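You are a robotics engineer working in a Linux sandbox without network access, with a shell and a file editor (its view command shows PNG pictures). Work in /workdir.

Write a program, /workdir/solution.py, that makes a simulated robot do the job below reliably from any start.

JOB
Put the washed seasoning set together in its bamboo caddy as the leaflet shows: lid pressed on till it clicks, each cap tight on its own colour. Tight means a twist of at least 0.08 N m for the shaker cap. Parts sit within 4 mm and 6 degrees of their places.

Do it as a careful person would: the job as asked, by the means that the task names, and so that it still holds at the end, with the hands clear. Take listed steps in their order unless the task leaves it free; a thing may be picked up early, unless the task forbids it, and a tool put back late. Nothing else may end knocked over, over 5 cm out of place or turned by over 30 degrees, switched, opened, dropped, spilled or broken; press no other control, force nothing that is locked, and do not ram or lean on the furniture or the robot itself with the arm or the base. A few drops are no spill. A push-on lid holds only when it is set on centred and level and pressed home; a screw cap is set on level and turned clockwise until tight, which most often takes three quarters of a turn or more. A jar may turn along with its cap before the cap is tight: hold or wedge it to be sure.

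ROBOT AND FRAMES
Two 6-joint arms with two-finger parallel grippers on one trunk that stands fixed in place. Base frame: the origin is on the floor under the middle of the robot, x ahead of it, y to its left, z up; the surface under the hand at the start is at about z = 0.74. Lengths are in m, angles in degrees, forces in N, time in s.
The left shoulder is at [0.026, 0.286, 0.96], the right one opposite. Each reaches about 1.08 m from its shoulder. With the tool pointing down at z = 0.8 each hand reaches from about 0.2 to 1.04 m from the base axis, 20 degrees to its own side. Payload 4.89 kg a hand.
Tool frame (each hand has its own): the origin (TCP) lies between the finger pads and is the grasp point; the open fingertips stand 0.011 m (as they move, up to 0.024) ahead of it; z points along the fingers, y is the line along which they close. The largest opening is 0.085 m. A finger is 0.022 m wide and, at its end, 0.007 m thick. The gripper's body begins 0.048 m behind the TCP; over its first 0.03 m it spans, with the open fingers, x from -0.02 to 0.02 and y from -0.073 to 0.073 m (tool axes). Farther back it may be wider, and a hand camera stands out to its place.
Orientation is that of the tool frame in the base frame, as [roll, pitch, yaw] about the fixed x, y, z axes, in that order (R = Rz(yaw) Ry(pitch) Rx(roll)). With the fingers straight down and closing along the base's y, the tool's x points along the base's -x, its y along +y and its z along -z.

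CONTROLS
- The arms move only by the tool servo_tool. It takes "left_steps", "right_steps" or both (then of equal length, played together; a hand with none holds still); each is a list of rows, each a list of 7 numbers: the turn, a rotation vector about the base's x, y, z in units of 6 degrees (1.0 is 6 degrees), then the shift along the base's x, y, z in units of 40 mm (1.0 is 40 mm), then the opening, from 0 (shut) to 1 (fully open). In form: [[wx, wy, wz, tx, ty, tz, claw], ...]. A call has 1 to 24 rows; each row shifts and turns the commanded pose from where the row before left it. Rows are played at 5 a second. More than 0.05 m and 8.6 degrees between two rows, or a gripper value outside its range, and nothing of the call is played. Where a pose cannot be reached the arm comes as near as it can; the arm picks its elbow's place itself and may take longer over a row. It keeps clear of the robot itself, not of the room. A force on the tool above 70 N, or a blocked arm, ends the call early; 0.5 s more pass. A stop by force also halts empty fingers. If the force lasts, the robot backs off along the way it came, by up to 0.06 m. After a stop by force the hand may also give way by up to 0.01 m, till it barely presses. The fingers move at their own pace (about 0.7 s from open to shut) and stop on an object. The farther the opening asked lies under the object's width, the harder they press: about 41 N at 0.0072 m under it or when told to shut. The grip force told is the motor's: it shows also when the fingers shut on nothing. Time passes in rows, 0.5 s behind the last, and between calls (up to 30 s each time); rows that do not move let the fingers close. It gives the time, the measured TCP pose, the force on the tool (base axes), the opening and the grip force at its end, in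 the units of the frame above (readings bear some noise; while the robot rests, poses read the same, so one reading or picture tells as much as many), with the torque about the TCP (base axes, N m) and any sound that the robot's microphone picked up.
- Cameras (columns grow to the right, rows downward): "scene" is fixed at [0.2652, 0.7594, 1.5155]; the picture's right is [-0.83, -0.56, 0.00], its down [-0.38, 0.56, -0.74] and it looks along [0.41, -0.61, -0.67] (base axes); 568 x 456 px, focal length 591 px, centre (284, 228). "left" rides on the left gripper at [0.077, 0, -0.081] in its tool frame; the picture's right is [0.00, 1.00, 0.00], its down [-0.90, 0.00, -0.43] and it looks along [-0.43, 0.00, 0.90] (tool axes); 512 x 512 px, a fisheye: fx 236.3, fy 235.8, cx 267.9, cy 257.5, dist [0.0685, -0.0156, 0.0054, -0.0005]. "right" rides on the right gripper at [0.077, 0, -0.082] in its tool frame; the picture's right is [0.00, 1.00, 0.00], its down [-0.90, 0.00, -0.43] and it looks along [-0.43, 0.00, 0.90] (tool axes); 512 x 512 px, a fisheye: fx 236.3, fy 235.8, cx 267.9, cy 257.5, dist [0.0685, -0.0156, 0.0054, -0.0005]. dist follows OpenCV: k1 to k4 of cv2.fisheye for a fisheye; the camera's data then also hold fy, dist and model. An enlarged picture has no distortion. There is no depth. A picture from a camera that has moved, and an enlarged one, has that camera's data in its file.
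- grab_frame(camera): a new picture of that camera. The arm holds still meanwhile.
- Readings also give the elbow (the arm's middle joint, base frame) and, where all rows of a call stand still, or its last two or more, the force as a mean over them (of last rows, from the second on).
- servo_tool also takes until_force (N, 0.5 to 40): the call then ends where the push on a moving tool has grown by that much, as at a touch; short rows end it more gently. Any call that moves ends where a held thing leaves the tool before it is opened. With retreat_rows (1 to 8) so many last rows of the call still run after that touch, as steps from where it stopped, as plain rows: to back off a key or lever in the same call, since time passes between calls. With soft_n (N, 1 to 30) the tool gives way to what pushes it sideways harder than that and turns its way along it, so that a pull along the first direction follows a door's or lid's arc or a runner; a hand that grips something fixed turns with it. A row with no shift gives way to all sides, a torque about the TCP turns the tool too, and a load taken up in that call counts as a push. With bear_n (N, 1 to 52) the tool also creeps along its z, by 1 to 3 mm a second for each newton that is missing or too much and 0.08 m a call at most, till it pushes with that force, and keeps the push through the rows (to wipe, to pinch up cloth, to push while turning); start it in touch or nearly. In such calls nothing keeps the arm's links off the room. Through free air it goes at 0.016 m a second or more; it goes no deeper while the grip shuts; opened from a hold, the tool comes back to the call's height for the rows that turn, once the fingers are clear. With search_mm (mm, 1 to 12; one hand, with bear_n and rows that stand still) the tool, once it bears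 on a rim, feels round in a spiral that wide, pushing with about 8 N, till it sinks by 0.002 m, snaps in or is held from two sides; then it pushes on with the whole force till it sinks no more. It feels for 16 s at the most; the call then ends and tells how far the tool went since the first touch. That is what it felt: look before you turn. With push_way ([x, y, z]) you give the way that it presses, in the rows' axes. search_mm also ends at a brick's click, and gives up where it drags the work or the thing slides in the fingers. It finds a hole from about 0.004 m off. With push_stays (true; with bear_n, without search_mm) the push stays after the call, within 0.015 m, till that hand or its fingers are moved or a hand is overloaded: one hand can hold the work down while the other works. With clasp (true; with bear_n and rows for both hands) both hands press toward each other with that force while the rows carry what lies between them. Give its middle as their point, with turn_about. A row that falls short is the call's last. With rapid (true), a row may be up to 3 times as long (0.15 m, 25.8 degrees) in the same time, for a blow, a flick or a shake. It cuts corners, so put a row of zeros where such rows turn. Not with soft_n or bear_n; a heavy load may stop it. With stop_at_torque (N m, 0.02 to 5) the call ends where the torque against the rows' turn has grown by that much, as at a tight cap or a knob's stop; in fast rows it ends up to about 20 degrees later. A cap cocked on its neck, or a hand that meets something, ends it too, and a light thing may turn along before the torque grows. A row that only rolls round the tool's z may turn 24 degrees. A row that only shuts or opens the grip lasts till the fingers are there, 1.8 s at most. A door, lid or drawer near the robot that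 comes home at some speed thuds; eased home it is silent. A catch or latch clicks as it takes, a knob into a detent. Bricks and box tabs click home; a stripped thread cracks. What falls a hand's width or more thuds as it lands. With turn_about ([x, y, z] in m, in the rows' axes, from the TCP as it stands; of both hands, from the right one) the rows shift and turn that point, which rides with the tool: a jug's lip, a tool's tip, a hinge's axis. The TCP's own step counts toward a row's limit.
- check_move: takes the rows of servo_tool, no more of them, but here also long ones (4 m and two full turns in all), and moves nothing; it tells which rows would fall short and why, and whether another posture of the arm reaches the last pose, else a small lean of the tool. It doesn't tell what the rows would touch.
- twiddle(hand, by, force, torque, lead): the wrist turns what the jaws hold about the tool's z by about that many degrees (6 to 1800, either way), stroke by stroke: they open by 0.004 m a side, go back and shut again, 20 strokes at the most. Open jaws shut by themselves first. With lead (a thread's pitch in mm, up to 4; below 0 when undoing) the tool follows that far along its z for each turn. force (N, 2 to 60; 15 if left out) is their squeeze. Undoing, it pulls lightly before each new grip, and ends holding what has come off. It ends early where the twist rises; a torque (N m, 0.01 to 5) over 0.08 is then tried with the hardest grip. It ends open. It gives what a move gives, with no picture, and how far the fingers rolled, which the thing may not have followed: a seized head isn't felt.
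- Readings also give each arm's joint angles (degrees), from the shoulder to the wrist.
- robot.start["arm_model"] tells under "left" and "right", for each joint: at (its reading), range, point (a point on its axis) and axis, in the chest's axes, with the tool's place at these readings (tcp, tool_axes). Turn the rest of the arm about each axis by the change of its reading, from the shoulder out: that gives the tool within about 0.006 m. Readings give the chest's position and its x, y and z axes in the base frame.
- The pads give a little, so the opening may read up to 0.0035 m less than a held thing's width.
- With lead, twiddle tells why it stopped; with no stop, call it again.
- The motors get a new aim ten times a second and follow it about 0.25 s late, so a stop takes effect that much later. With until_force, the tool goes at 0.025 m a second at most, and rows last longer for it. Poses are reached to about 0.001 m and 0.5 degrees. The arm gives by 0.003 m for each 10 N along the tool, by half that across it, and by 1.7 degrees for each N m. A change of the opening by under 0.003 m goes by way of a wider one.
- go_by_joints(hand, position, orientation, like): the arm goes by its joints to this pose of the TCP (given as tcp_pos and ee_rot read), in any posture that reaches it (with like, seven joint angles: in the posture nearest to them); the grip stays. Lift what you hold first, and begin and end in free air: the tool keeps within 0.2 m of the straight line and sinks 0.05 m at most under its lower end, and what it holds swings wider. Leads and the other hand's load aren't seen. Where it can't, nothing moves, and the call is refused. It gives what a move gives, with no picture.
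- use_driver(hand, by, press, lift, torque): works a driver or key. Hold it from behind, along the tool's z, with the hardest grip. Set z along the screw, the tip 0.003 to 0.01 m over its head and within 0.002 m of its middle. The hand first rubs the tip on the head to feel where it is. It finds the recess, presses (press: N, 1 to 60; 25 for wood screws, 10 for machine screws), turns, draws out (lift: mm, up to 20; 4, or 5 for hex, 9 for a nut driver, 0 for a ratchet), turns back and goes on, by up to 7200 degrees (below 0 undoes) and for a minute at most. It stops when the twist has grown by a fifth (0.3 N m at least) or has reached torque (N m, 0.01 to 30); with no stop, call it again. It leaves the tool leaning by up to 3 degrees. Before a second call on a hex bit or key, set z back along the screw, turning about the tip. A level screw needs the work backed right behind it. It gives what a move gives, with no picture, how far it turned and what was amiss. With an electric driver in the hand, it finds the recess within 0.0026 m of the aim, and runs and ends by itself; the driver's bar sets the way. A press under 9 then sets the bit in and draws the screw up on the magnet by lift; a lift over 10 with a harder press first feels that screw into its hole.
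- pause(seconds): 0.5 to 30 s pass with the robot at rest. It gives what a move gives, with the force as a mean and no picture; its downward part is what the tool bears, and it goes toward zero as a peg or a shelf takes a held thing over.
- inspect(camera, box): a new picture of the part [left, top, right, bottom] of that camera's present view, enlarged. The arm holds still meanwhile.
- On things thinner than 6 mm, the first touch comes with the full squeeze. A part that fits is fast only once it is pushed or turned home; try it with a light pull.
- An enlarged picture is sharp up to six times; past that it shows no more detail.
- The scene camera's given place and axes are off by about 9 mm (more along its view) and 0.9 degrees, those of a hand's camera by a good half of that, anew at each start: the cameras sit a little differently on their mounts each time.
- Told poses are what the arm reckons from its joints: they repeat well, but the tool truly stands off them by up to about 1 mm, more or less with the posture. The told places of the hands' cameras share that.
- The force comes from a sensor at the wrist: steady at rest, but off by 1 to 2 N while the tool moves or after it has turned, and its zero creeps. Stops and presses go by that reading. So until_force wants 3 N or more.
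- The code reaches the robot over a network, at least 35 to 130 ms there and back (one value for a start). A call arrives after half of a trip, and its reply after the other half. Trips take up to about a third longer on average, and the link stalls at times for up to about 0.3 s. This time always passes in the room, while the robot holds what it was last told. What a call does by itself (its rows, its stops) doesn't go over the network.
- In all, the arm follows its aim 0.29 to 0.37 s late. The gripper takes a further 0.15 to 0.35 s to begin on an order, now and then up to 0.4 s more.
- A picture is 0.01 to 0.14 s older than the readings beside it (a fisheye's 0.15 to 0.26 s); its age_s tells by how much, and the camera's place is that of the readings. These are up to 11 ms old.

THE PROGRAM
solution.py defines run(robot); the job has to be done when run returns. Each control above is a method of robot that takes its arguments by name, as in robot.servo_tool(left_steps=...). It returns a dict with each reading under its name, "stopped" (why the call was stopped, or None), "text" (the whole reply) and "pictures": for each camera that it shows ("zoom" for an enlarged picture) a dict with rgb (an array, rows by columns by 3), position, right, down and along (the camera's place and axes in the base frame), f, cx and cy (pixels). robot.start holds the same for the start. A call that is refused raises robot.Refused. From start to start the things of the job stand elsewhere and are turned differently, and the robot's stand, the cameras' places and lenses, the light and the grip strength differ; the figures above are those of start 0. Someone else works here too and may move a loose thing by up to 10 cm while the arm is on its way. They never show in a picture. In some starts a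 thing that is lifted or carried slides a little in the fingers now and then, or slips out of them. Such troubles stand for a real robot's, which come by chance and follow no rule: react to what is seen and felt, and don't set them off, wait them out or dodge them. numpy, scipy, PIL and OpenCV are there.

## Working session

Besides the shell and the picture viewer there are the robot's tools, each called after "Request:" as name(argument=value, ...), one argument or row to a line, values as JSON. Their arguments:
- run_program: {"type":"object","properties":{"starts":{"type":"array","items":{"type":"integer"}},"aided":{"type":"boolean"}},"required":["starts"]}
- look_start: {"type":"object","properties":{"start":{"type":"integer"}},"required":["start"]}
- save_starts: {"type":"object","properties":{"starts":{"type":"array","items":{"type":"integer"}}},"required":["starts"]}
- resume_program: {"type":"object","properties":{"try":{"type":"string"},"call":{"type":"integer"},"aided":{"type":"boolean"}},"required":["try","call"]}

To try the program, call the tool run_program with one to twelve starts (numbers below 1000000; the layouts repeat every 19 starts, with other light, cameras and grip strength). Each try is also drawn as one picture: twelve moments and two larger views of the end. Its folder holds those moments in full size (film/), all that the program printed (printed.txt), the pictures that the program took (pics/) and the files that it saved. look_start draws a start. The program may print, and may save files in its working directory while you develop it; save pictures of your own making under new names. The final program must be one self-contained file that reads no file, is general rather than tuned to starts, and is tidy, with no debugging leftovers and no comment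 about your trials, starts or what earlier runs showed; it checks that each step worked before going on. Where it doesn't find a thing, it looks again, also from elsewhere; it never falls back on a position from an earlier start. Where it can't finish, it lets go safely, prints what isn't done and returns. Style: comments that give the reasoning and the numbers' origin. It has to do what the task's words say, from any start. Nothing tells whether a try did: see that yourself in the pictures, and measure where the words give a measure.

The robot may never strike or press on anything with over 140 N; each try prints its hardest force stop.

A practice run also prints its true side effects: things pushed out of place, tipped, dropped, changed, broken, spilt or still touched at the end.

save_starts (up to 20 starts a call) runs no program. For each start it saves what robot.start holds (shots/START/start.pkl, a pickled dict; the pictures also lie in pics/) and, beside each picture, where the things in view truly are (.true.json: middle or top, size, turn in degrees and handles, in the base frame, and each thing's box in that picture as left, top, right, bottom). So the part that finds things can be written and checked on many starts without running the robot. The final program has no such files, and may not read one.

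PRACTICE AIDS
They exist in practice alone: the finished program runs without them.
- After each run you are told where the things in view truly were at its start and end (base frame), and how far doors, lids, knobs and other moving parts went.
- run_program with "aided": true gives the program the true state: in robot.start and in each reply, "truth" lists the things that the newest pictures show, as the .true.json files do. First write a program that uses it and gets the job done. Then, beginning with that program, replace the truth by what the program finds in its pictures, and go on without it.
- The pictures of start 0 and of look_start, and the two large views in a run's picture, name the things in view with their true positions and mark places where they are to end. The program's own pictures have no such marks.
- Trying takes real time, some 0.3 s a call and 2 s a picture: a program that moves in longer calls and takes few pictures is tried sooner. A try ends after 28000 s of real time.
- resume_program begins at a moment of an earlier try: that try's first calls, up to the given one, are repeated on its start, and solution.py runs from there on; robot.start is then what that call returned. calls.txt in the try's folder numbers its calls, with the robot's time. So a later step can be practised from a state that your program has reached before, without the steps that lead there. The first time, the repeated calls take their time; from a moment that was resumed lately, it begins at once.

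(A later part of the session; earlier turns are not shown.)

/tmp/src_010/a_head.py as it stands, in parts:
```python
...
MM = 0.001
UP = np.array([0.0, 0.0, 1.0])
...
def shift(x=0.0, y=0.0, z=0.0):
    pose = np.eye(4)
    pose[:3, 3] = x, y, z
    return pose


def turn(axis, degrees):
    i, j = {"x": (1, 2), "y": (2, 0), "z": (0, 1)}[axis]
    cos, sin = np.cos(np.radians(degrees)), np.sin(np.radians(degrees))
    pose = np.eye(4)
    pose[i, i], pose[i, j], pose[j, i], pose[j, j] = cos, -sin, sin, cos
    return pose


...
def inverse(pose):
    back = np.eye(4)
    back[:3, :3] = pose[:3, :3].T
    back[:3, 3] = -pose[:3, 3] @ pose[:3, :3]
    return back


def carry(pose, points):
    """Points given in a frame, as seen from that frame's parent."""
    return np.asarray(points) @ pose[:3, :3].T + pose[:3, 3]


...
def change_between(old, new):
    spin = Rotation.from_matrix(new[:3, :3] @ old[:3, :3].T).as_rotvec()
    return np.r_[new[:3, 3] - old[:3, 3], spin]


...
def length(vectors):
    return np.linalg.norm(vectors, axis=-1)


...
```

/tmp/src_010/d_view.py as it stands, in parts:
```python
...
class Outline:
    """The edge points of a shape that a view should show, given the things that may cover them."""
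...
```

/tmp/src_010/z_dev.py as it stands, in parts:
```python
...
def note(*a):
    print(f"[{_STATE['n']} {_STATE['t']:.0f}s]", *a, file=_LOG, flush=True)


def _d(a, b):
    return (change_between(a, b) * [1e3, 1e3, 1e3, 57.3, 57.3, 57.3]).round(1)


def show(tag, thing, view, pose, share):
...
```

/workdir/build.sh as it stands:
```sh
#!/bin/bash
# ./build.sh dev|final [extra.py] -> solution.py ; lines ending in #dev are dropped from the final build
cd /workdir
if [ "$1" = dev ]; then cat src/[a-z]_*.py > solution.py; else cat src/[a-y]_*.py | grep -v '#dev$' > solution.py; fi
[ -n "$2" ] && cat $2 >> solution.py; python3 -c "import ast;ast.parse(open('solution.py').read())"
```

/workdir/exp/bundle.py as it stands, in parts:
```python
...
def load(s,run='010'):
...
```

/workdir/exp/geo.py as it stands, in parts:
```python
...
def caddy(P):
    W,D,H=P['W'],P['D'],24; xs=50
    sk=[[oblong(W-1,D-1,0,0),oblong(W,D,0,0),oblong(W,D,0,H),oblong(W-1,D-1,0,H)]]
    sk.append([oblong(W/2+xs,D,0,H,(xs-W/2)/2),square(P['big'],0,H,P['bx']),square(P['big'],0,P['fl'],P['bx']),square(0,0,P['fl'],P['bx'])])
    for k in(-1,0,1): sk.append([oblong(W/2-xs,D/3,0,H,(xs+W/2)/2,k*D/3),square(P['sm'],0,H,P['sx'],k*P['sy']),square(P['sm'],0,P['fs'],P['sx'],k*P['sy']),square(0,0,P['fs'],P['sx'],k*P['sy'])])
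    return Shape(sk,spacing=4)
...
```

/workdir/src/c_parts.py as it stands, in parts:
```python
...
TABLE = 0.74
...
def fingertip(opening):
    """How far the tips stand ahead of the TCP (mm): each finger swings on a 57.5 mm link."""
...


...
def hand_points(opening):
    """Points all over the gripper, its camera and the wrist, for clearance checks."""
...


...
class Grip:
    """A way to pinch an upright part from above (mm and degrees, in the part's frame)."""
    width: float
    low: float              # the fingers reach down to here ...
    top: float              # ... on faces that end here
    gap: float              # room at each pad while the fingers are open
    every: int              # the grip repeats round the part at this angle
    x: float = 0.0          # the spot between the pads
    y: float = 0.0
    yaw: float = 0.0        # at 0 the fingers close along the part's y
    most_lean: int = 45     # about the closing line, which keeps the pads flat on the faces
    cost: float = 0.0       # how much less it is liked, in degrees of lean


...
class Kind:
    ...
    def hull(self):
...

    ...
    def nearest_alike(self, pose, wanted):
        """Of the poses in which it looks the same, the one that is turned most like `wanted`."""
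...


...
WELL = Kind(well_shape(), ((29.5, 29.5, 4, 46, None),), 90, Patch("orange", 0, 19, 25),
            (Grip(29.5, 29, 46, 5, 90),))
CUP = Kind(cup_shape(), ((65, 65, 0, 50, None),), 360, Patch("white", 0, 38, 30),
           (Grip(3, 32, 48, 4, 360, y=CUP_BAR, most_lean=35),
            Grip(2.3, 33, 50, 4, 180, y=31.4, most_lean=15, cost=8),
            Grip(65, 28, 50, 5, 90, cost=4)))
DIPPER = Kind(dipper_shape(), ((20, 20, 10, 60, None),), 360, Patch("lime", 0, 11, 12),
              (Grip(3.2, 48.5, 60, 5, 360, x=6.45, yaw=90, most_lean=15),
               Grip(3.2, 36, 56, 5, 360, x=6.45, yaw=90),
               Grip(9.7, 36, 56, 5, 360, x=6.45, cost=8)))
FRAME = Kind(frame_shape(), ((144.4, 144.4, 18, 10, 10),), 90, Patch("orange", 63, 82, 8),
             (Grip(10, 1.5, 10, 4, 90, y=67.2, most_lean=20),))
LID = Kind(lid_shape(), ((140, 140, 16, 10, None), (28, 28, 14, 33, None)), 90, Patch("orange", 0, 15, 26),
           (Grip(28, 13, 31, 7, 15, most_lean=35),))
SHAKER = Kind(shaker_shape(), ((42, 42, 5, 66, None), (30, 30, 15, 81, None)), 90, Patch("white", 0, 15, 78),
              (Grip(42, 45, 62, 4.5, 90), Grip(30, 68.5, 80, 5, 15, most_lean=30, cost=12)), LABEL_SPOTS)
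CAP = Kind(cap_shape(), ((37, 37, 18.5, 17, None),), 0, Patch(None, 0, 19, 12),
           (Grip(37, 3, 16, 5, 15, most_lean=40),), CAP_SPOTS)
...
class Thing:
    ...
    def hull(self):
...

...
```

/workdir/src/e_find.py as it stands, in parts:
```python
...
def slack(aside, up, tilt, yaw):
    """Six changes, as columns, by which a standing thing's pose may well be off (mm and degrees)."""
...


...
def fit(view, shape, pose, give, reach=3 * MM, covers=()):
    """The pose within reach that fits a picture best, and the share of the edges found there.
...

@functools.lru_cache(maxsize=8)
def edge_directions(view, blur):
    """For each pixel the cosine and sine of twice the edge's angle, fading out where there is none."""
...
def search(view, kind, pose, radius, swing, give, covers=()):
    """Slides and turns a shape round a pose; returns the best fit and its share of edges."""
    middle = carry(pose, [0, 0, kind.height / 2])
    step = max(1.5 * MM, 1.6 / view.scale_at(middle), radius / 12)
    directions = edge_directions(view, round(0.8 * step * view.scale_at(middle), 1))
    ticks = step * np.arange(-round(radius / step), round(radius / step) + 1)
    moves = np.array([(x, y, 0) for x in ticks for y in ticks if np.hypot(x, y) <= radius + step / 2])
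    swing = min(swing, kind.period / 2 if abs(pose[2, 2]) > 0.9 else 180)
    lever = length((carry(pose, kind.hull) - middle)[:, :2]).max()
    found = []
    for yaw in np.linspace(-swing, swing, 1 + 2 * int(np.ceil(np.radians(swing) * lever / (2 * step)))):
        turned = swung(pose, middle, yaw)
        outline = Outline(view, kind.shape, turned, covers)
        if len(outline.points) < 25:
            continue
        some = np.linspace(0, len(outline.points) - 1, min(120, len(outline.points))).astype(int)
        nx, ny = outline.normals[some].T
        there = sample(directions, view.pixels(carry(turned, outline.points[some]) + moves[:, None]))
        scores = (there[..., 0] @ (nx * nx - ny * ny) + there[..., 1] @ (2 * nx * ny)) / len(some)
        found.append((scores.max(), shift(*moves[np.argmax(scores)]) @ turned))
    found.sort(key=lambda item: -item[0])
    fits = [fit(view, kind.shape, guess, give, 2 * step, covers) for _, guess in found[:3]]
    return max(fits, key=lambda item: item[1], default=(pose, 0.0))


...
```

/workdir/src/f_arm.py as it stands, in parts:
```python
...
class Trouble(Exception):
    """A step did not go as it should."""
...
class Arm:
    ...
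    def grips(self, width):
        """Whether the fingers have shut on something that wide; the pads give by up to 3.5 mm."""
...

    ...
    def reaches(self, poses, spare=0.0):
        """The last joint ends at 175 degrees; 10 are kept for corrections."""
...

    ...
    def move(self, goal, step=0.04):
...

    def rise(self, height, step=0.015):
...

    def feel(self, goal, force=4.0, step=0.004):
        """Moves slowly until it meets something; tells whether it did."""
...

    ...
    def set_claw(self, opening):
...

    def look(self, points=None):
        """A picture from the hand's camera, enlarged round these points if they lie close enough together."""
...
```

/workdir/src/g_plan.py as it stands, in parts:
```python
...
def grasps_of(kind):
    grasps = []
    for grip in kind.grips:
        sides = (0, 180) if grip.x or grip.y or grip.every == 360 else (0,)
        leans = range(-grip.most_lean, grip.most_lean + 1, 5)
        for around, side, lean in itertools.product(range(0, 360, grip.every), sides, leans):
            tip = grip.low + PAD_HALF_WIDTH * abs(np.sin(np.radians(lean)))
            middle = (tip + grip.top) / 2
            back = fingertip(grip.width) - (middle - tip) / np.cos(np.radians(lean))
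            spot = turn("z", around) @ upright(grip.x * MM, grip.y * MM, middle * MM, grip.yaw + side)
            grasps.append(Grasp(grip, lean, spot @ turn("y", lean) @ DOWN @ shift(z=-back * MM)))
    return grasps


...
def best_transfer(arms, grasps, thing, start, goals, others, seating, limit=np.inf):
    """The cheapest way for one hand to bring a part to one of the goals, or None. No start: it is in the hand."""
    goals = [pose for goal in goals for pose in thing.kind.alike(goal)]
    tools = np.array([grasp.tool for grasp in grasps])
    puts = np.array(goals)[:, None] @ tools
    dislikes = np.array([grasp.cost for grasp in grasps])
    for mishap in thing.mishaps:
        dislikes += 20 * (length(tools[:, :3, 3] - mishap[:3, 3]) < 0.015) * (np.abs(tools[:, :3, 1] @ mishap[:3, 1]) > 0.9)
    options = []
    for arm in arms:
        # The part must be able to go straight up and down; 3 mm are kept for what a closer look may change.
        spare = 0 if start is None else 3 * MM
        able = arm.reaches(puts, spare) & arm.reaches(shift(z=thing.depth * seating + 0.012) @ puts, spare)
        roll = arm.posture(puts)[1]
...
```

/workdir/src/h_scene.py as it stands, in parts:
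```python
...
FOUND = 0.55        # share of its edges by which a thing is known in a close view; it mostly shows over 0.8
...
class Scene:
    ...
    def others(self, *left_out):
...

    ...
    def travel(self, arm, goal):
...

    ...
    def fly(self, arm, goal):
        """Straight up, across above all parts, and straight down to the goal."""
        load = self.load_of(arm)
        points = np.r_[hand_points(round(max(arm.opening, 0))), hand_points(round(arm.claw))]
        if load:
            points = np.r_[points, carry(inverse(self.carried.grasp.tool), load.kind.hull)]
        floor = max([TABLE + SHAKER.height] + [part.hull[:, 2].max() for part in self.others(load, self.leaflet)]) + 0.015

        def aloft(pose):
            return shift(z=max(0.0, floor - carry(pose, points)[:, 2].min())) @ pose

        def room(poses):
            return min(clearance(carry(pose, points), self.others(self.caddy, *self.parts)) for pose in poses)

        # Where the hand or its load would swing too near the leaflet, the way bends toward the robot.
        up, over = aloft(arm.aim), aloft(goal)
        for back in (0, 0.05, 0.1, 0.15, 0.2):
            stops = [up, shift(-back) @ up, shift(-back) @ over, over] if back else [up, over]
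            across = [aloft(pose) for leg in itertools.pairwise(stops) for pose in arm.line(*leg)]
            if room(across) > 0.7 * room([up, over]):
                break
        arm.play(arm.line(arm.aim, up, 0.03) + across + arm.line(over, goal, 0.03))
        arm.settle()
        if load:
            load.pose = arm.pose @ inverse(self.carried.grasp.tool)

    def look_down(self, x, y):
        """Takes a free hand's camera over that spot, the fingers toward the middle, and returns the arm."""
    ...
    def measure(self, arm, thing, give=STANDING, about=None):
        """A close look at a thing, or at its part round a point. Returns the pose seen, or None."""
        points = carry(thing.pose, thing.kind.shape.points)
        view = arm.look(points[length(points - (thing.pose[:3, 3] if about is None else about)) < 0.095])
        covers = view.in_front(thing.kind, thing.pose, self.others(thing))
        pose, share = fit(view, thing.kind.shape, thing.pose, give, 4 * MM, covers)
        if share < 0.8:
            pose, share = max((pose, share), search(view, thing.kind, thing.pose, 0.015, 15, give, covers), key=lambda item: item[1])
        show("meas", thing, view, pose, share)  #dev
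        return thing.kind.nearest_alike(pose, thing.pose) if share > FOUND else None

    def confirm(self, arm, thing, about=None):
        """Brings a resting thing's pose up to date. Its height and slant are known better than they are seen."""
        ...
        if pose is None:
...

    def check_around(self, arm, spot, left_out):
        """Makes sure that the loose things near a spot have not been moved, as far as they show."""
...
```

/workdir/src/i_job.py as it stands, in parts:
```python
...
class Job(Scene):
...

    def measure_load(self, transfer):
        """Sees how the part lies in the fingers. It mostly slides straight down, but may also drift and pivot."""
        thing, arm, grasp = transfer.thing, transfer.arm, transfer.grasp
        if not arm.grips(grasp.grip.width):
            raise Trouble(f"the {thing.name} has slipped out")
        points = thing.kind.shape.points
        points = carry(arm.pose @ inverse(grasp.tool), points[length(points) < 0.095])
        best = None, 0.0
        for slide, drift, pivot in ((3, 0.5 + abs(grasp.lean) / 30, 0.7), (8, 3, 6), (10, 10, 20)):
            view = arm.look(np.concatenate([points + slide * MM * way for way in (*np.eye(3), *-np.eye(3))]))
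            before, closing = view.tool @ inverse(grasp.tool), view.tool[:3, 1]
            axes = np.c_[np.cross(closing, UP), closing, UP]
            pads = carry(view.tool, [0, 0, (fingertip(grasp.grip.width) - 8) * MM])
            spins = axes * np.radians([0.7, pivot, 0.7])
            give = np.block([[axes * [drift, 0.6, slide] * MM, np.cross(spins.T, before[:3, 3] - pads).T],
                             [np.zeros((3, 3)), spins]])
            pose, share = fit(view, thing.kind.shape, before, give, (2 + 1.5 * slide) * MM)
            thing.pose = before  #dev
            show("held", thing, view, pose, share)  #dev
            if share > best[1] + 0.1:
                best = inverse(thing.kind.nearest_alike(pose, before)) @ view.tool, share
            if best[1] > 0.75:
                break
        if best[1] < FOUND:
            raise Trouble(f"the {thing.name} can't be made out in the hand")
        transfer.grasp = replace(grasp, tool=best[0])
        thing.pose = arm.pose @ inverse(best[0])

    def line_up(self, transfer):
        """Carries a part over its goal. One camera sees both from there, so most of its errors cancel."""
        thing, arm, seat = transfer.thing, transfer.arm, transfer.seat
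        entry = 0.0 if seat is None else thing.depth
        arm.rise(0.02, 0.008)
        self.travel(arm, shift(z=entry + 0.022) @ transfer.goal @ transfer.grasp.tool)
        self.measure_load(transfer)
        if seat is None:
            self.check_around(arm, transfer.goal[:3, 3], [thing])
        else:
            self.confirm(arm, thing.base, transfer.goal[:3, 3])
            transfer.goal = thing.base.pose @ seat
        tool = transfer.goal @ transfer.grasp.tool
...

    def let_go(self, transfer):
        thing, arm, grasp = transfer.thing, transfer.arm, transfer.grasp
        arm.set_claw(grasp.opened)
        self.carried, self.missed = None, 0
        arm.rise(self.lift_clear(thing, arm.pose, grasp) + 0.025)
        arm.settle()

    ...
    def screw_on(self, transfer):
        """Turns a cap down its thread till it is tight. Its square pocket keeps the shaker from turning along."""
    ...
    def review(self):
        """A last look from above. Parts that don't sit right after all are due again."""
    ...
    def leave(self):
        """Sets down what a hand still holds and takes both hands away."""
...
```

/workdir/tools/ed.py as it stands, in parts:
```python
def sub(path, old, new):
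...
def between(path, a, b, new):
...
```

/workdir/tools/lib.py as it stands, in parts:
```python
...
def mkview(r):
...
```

View /workdir/v/a.png

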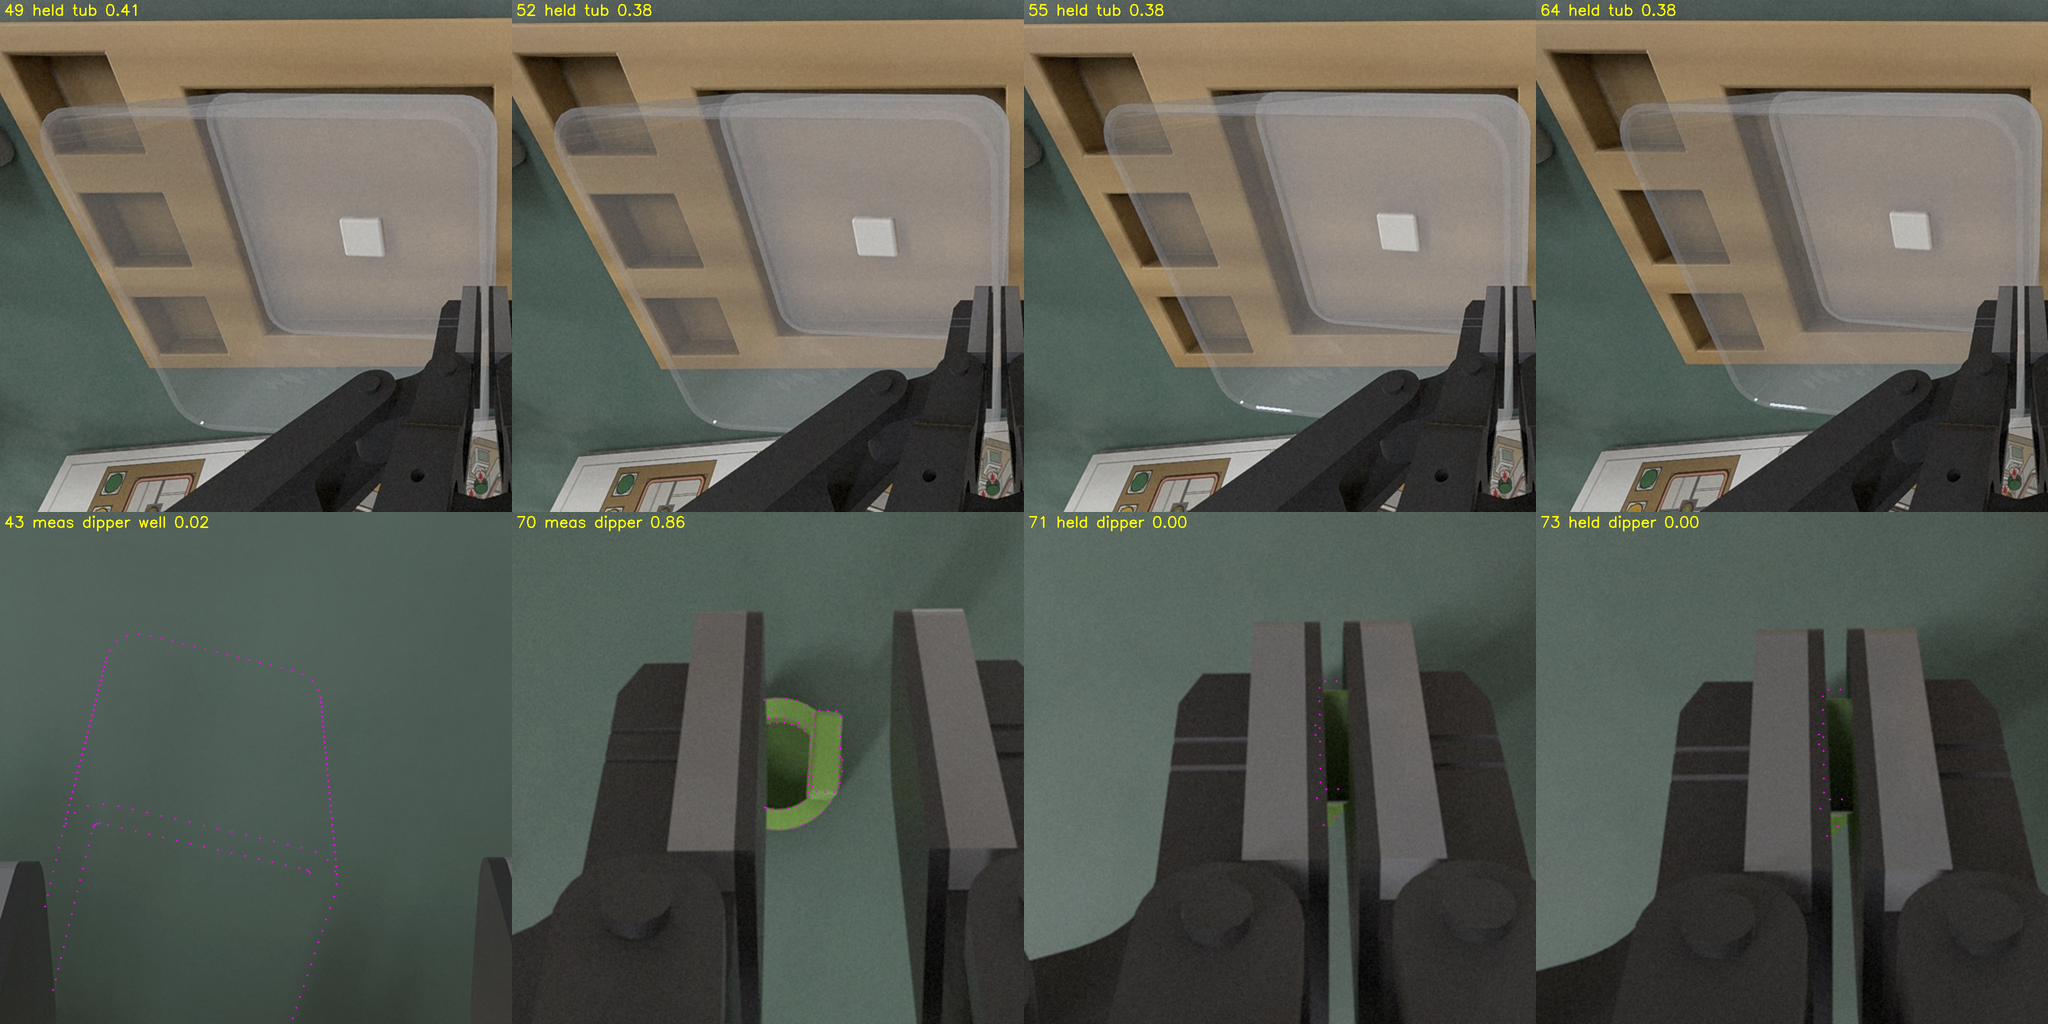

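```bash
cd /workdir && export OMP_NUM_THREADS=1 OPENBLAS_NUM_THREADS=1 && cat > exp/t2.py <<'E'
exec(open('/workdir/tools/lib.py').read())
R=pickle.load(open('/workdir/runs/012_start38/views.pkl','rb'))
r=R[11]; v=mkview(r)
for name in 'TUB WELL CUP DIPPER FRAME LID SHAKER CAP'.split():
    k=globals()[name]
    for g in k.grips:
        out={}
        G=[x for x in grasps_of(k) if x.grip is g]
        for x in G[:76]:
            v.opening=round(g.width)
            o=Outline(v,k.shape,v.tool@inverse(x.tool))
            out.setdefault(x.lean,[]).append(len(o.points))
        print(name,g.width,{l:min(n) for l,n in out.items()})
E
python3 exp/t2.py; cat exp/plantest.py; grep -h "seek lid" runs/012_start56/log.txt
```

```text
TUB 2.7 {-30: 406, -25: 403, -20: 401, -15: 402, -10: 398, -5: 387, 0: 380, 5: 375, 10: 330, 15: 328, 20: 324, 25: 322, 30: 320}
WELL 29.5 {-45: 209, -40: 233, -35: 239, -30: 239, -25: 237, -20: 239, -15: 239, -10: 241, -5: 240, 0: 240, 5: 238, 10: 264, 15: 272, 20: 220, 25: 157, 30: 156, 35: 148, 40: 148, 45: 157}
CUP 3 {-35: 298, -30: 307, -25: 305, -20: 323, -15: 330, -10: 334, -5: 330, 0: 322, 5: 323, 10: 327, 15: 324, 20: 307, 25: 301, 30: 285, 35: 290}
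CUP 2.3 {-15: 346, -10: 351, -5: 341, 0: 328, 5: 327, 10: 313, 15: 296}
CUP 65 {-45: 288, -40: 321, -35: 378, -30: 408, -25: 412, -20: 418, -15: 460, -10: 462, -5: 469, 0: 476, 5: 487, 10: 498, 15: 508, 20: 492, 25: 441, 30: 468, 35: 482, 40: 496, 45: 506}
DIPPER 3.2 {-15: 187, -10: 184, -5: 180, 0: 169, 5: 157, 10: 148, 15: 131}
DIPPER 3.2 {-45: 169, -40: 166, -35: 163, -30: 158, -25: 157, -20: 159, -15: 158, -10: 150, -5: 132, 0: 127, 5: 116, 10: 101, 15: 86, 20: 66, 25: 23, 30: 13, 35: 9, 40: 9, 45: 12}
DIPPER 9.7 {-45: 183, -40: 183, -35: 188, -30: 187, -25: 187, -20: 186, -15: 186, -10: 178, -5: 164, 0: 146, 5: 136, 10: 126, 15: 120, 20: 116, 25: 80, 30: 67, 35: 67, 40: 70, 45: 67}
FRAME 10 {-20: 324, -15: 321, -10: 315, -5: 312, 0: 309, 5: 306, 10: 340, 15: 340, 20: 339}
LID 28 {-35: 319, -30: 324, -25: 327, -20: 322, -15: 312, -10: 310, -5: 303, 0: 296, 5: 293, 10: 287, 15: 282, 20: 279, 25: 250, 30: 237, 35: 236}
SHAKER 42 {-45: 242, -40: 309, -35: 328, -30: 330, -25: 330, -20: 330, -15: 328, -10: 328, -5: 326, 0: 324, 5: 323, 10: 325, 15: 293, 20: 241, 25: 231, 30: 164, 35: 164, 40: 164, 45: 164}
SHAKER 30 {-30: 307, -25: 305, -20: 303, -15: 301, -10: 299, -5: 296, 0: 293, 5: 295, 10: 286, 15: 228, 20: 200, 25: 132, 30: 130}
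CAP 37 {-40: 78, -35: 78, -30: 78, -25: 78, -20: 78, -15: 78, -10: 78, -5: 78, 0: 76, 5: 76, 10: 76, 15: 76, 20: 76, 25: 60, 30: 60, 35: 60, 40: 60}
exec(open('/workdir/tools/lib.py').read())
for s in (map(int,sys.argv[1:]) if sys.argv[1:] else range(19)):
    d=pickle.load(open(f'shots/{s}/start.pkl','rb')); robot=types.SimpleNamespace(start=d)
    arms=[Arm(robot,h,dict(d)) for h in HANDS]
    if s==0:
        for a in arms: print(a.base,a.sidestep,a.wrist_link,a.tool_length,a.span)
    caddy=Thing('caddy',CADDY); parts=leaflet_steps(caddy); T=truth(s)
    for p in [caddy]+parts:
        t=[t for t in T if t['name']==NAMES.get(p.name,p.name)][0]; T.remove(t); p.pose=upright(*t['centre'][:2],TABLE,t['yaw'])
    lf=Thing('leaflet',LEAFLET,pose=shift(caddy.pose[0,3]+0.2,caddy.pose[1,3],TABLE)@turn('y',30))
    area=cv2.convexHull(np.float32([p.pose[:2,3] for p in parts]))[:,0]
    out=[];t0=time.time()
    for p in parts:
        others=[o for o in [caddy,lf]+parts if o is not p]
        goals=free_seats(arms,p,others)
        txt=''
        for k in range(4):
            tr=plan(arms,p,goals,others,area)
            if tr is None: txt+='NONE'; p.pose=goals[0]; break
            txt+=f"{tr.arm.side[0].upper()}{tr.grasp.lean}{'*' if tr.grasp.grip.cost else ''}"+(f"({tr.cost-tr.grasp.cost:.0f})" if tr.cost-tr.grasp.cost>9 else ''); p.pose=tr.goal
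            if tr.seat is not None:
                if len(p.seats)==1: p.pose=goals[0]
                break
            txt+='>'
        p.seated=True; out.append(p.name.split()[-1][:2]+':'+txt)
    print(s,' '.join(out),'%.0fs'%(time.time()-t0))
[54 90s]   v26 seek lid 0.99  ([0.786, 0.585, 0.74], 17)
[332 579s]   v86 seek lid 0.91  ([0.787, 0.581, 0.74], 11)
```

```bash
cd /workdir && cp -r src /tmp/src_012 && cat tools/ed.py && cat > /tmp/e.py <<'E'
import sys; sys.path.insert(0,'/workdir/tools')
from ed import *
sub('c_parts','''    most_lean: int = 45     # about the closing line, which keeps the pads flat on the faces
    cost: float = 0.0       # how much less it is liked, in degrees of lean
''','''    leans: tuple = (-45, 45)    # about the closing line, which keeps the pads flat on the faces
    cost: float = 0.0       # how much less it is liked, in degrees of lean
    seating: bool = True    # False: only good enough to set the part down elsewhere on the table

    @property
    def depth(self):
        """How far the part can slide down before it is out of the fingers (m)."""
        return (self.top - self.low) * MM
''')
import re
p='/workdir/src/c_parts.py'; s=open(p).read()
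s=re.sub(r'most_lean=(\d+)',r'leans=(-\1, \1)',s)
s=s.replace('''               Grip(3.2, 36, 56, 5, 360, x=6.45, yaw=90),
''','''               Grip(3.2, 36, 56, 5, 360, x=6.45, yaw=90, leans=(-45, 20)),
               Grip(3.2, 36, 56, 5, 360, x=6.45, yaw=90, leans=(25, 45), seating=False),    # the fingers hide it
''')
open(p,'w').write(s)
sub('g_plan','range(-grip.most_lean, grip.most_lean + 1, 5)','range(grip.leans[0], grip.leans[1] + 1, 5)')
sub('g_plan','dislikes = np.array([grasp.cost for grasp in grasps])','dislikes = np.array([grasp.cost if grasp.grip.seating or not seating else np.inf for grasp in grasps])')
sub('h_scene','''            points = np.r_[points, carry(inverse(self.carried.grasp.tool), load.kind.hull)]
        floor = max([TABLE + SHAKER.height] + [part.hull[:, 2].max() for part in self.others(load, self.leaflet)]) + 0.015
''','''            # The load stays clear even if it slides to the very tips.
            grasp = self.carried.grasp
            sagged = shift(z=0.008 - grasp.grip.depth) @ arm.aim @ inverse(grasp.tool)
            points = np.r_[points, carry(inverse(arm.aim) @ sagged, load.kind.hull)]
        floor = max([TABLE + SHAKER.height] + [part.hull[:, 2].max() for part in self.others(load, self.leaflet)]) + 0.015
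''')
between('i_job','    def measure_load(','    def let_go(','''    def measure_load(self, transfer):
        """Sees how the part lies in the fingers. It mostly slides straight down, but may also drift and pivot."""
        thing, arm, grasp = transfer.thing, transfer.arm, transfer.grasp
        if not arm.grips(grasp.grip.width):
            raise Trouble(f"the {thing.name} has slipped out")
        points = thing.kind.shape.points
        points = carry(arm.pose @ inverse(grasp.tool), points[length(points) < 0.095])
        all_the_way = np.arange(-5 * MM, grasp.grip.depth + 5 * MM, 5 * MM)
        best = None, 0.0
        for slides, drift, pivot in (([0], 0.5 + abs(grasp.lean) / 30, 0.7), (all_the_way, 2, 3), (all_the_way, 7, 15)):
            margin = (drift + 3) * MM * np.r_[np.eye(3), -np.eye(3)]
            view = arm.look(np.concatenate([points + way for way in (*margin, -slides[-1] * UP)]))
            closing = view.tool[:3, 1]
            axes = np.c_[np.cross(closing, UP), closing, UP]
            pads = carry(view.tool, [0, 0, (fingertip(grasp.grip.width) - 8) * MM])
            spins = axes * np.radians([0.5 + pivot / 4, pivot, 0.7])
            fits = []
            for slid in slides:
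                guess = shift(z=-slid) @ view.tool @ inverse(grasp.tool)
                give = np.block([[axes * [drift, 0.8, 3] * MM, np.cross(spins.T, guess[:3, 3] - pads).T],
                                 [np.zeros((3, 3)), spins]])
                fits.append(fit(view, thing.kind.shape, guess, give, (5 + 1.5 * drift) * MM))
            pose, share = best_of(fits)
            thing.pose = view.tool @ inverse(grasp.tool)  #dev
            show("held", thing, view, pose, share)  #dev
            if share > best[1] + 0.1:
                best = inverse(thing.kind.nearest_alike(pose, guess)) @ view.tool, share
            if best[1] > 0.75:
                break
        if best[1] > FOUND:
            transfer.grasp = replace(grasp, tool=best[0])
            thing.pose = arm.pose @ inverse(best[0])
        elif transfer.seat is not None:
            self.miss(transfer, "can't be made out in the hand")

    def miss(self, transfer, what):
        self.missed += 1
        transfer.thing.mishaps += (transfer.grasp.tool,)
        raise Trouble(f"the {transfer.thing.name} {what}")

    def line_up(self, transfer):
        """Carries a part over its goal. One camera sees both from there, so most of its errors cancel."""
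        thing, arm, seat = transfer.thing, transfer.arm, transfer.seat
        entry = 0.0 if seat is None else thing.depth
        hover = entry + max(0.02, transfer.grasp.grip.depth + 5 * MM)
        arm.rise(0.02, 0.008)
        self.travel(arm, shift(z=hover) @ transfer.goal @ transfer.grasp.tool)
        self.measure_load(transfer)
        if seat is None:
            self.check_around(arm, transfer.goal[:3, 3], [thing])
        else:
            self.confirm(arm, thing.base, transfer.goal[:3, 3])
            transfer.goal = thing.base.pose @ seat
        tool = transfer.goal @ transfer.grasp.tool
        change = change_between(arm.aim, tool)
        if length(change[:2]) > 0.015 or length(change[3:]) > np.radians(6) or not arm.reaches(tool):
            raise Trouble(f"the {thing.name} has to be lined up anew")
        arm.move(shift(z=entry + 0.01) @ tool)

    def lower(self, transfer):
        """Lowers a part till it touches. If it is caught on a rim, it hops round that spot in a spiral 2 mm wide."""
        thing, arm = transfer.thing, transfer.arm
        for hop in range(12):
            goal = shift(*carry(turn("z", 137.5 * hop), [0.65 * MM * np.sqrt(hop), 0, 0])) @ transfer.goal
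            if hop:
                arm.move(shift(z=thing.pose[2, 3] - goal[2, 3] + 5 * MM) @ goal @ transfer.grasp.tool)
            touched = arm.feel(shift(z=-8 * MM) @ goal @ transfer.grasp.tool)
            thing.pose = arm.pose @ inverse(transfer.grasp.tool)
            note("down", hop, touched, _d(goal, thing.pose), arm.force)  #dev
            # On the bare table there is nothing to be caught on.
            down = transfer.seat is None or replace(transfer, goal=goal).arrived
            if not down:
                # It may be down all the same, if it has slid in the fingers meanwhile.
                self.measure_load(transfer)
                down = replace(transfer, goal=goal).arrived
            if touched and down:
                thing.pose = transfer.goal
                return
            if not touched or thing.pose[2, 3] > goal[2, 3] + thing.depth + 3 * MM:
                break
        self.miss(transfer, "does not go down to its place")

''')
sub('e_find','''    return max(fits, key=lambda item: item[1], default=(pose, 0.0))
''','''    return best_of([(pose, 0.0), *fits])
''')
sub('e_find','''@functools.lru_cache(maxsize=8)
def edge_directions''','''def best_of(fits):
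    return max(fits, key=lambda item: item[1])


@functools.lru_cache(maxsize=8)
def edge_directions''')
sub('h_scene','max((pose, share), search(view, thing.kind, thing.pose, 0.015, 15, give, covers), key=lambda item: item[1])','best_of([(pose, share), search(view, thing.kind, thing.pose, 0.015, 15, give, covers)])')
E
python3 /tmp/e.py && ./build.sh dev && python3 tools/names.py; sed -n '/def measure_load/,/def let_go/p' src/i_job.py | tail -8
```

```text
def sub(path, old, new):
    path='/workdir/src/'+path if '/' not in path else path
    s=open(path).read(); assert s.count(old)==1,(path,old,s.count(old)); open(path,'w').write(s.replace(old,new))
def between(path, a, b, new):
    path='/workdir/src/'+path if '/' not in path else path
    s=open(path).read(); i=s.index(a); j=s.index(b,i+1) if b else len(s); open(path,'w').write(s[:i]+new+s[j:])
                return
            if not touched or thing.pose[2, 3] > goal[2, 3] + thing.depth + 3 * MM:
                break
        self.missed += 1
        thing.mishaps += (transfer.grasp.tool,)
        raise Trouble(f"the {thing.name} does not go down to its place")

    def let_go(self, transfer):Traceback (most recent call last):
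  File "/tmp/e.py", line 3, in <module>
    sub('c_parts','''    most_lean: int = 45     # about the closing line, which keeps the pads flat on the faces
    ~~~^^^^^^^^^^^^^^^^^^^^^^^^^^^^^^^^^^^^^^^^^^^^^^^^^^^^^^^^^^^^^^^^^^^^^^^^^^^^^^^^^^^^^^^^^^^^^^^^^^^^^^^^^^
        cost: float = 0.0       # how much less it is liked, in degrees of lean
        ^^^^^^^^^^^^^^^^^^^^^^^^^^^^^^^^^^^^^^^^^^^^^^^^^^^^^^^^^^^^^^^^^^^^^^^
    ...<7 lines>...
            return (self.top - self.low) * MM
            ^^^^^^^^^^^^^^^^^^^^^^^^^^^^^^^^^
    ''')
    ^^^^
  File "/workdir/tools/ed.py", line 3, in sub
    s=open(path).read(); assert s.count(old)==1,(path,old,s.count(old)); open(path,'w').write(s.replace(old,new))
      ~~~~^^^^^^
FileNotFoundError: [Errno 2] No such file or directory: '/workdir/src/c_parts'
```

```bash
cd /workdir && cat > tools/ed.py <<'E'
def _p(path):
    if '/' in path: return path
    return '/workdir/src/'+path+('' if path.endswith('.py') else '.py')
def sub(path, old, new):
    path=_p(path)
    s=open(path).read(); assert s.count(old)==1,(path,old,s.count(old)); open(path,'w').write(s.replace(old,new))
def between(path, a, b, new):
    path=_p(path)
    s=open(path).read(); i=s.index(a); j=s.index(b,i+1) if b else len(s); open(path,'w').write(s[:i]+new+s[j:])
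E
cat >> /tmp/e.py <<'E'
sub('i_job','''        if transfer.seat is not None and thing.kind is LID:
            self.press_home(transfer.arm)
        if transfer.seat is not None and thing.kind is CAP:
            self.screw_on(transfer)
''','''        if transfer.seat is not None and thing.proud:
            self.grip_fully(transfer)
            (self.press_home if thing.kind is LID else self.screw_on)(transfer)
''')
sub('i_job','''    def press_home(self, arm):
        """Presses the lid down by its knob until it is heard to snap, which takes under 20 N."""
''','''    @staticmethod
    def grip_fully(transfer):
        """A lid or cap that has slid in the fingers is taken at full depth again before it is fastened."""
        arm, grasp = transfer.arm, transfer.grasp
        slid = carry(grasp.tool, hand_points(grasp.grip.width))[:, 2].min() - grasp.grip.low * MM
        note("slid", round(slid / MM, 1))  #dev
        if slid > 2.5 * MM:
            arm.set_claw(grasp.opened)
            arm.feel(shift(z=-slid) @ arm.aim)
            arm.set_claw(0)
            transfer.grasp = replace(grasp, tool=shift(z=-slid) @ grasp.tool)

    def press_home(self, transfer):
        """Presses the lid down by its knob until it is heard to snap, which takes under 20 N."""
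        arm = transfer.arm
''')
sub('i_job','''            self.missed += 1
            raise Trouble("the lid did not click")
''','''            self.miss(transfer, "did not click")
''')
between('i_job','    def review(','    def leave(','''    def review(self):
        """A last look at the parts that show from outside. One that two views miss at its place is due again."""
        doubtful = {part: None for part in self.parts if part.kind in (LID, SHAKER, CAP)}
        for aside in (0.0, -0.12):
            arm, before = self.look_down(*self.caddy.pose[:2, 3] + [0, aside]), self.caddy.pose
            self.confirm(arm, self.caddy)
            for part in self.parts:
                part.pose = self.caddy.pose @ inverse(before) @ part.pose
            for part in list(doubtful):
                doubtful[part] = pose = self.measure(arm, part, slack(2, 1, 1, 3))
                if pose is not None and replace(part, pose=pose).rests_at(part.home, aside=4 * MM):
                    del doubtful[part]
                note("review", part.name, pose is not None and _d(part.home, part.kind.nearest_alike(pose, part.home)))  #dev
            if not doubtful:
                return True
        for part, pose in doubtful.items():
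            part.seated, part.found, part.pose = False, pose is not None, part.pose if pose is None else pose
        return False

''')
sub('c_parts','''    def rests_at(self, goal, high=0.0):''','''    @property
    def home(self):
        """Its place in the finished set."""
        return self.base.home @ self.seats[0] if self.base else self.pose

    def rests_at(self, goal, high=0.0, aside=3 * MM):''')
sub('c_parts','length(off[:2, 3]) < 3 * MM and','length(off[:2, 3]) < aside and')
E
python3 /tmp/e.py && ./build.sh dev && python3 tools/names.py; export OMP_NUM_THREADS=1 OPENBLAS_NUM_THREADS=1; python3 exp/plantest.py 1 8 15 17 18 2>&1 | tail -6
```

```text
undefined set() unused set()
unused defs ['__getattr__']
1 tu:L0 we:L0 cu:R-10* cu:R35>L0 cu:L-5 cu:R0>L0 di:L0(11) fr:L0 li:L0 sh:R0 sh:R0 sh:R-10 ca:L0 ca:R0 ca:L-10(25) 14s
8 tu:L0 we:L0 cu:R15>L-5 cu:L10* cu:R10 cu:R0>L0 di:L0(13) fr:L0 li:L0 sh:R0 sh:R-5 sh:R20 ca:R0 ca:R-5(15) ca:R-25(24) 11s
15 tu:L0 we:L0 cu:R0>L0* cu:L0 cu:L0 cu:R-15 di:R-40>L0(12) fr:L0 li:L0 sh:R0 sh:R10 sh:R-20* ca:R0 ca:L-10(19) ca:L-30(25) 14s
17 tu:L0 we:L0 cu:R0 cu:R0 cu:L0 cu:R0 di:L-5*>L0(13) fr:L0 li:L0 sh:R0 sh:R0 sh:R0 ca:R0 ca:L0 ca:R0 15s
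18 tu:L0 we:L0 cu:R-5 cu:R-20(16) cu:R20>L0 cu:R0>L0 di:L0(13) fr:L0 li:L0 sh:L0 sh:R0 sh:R10 ca:R0 ca:R0 ca:L-10(25) 13s
```

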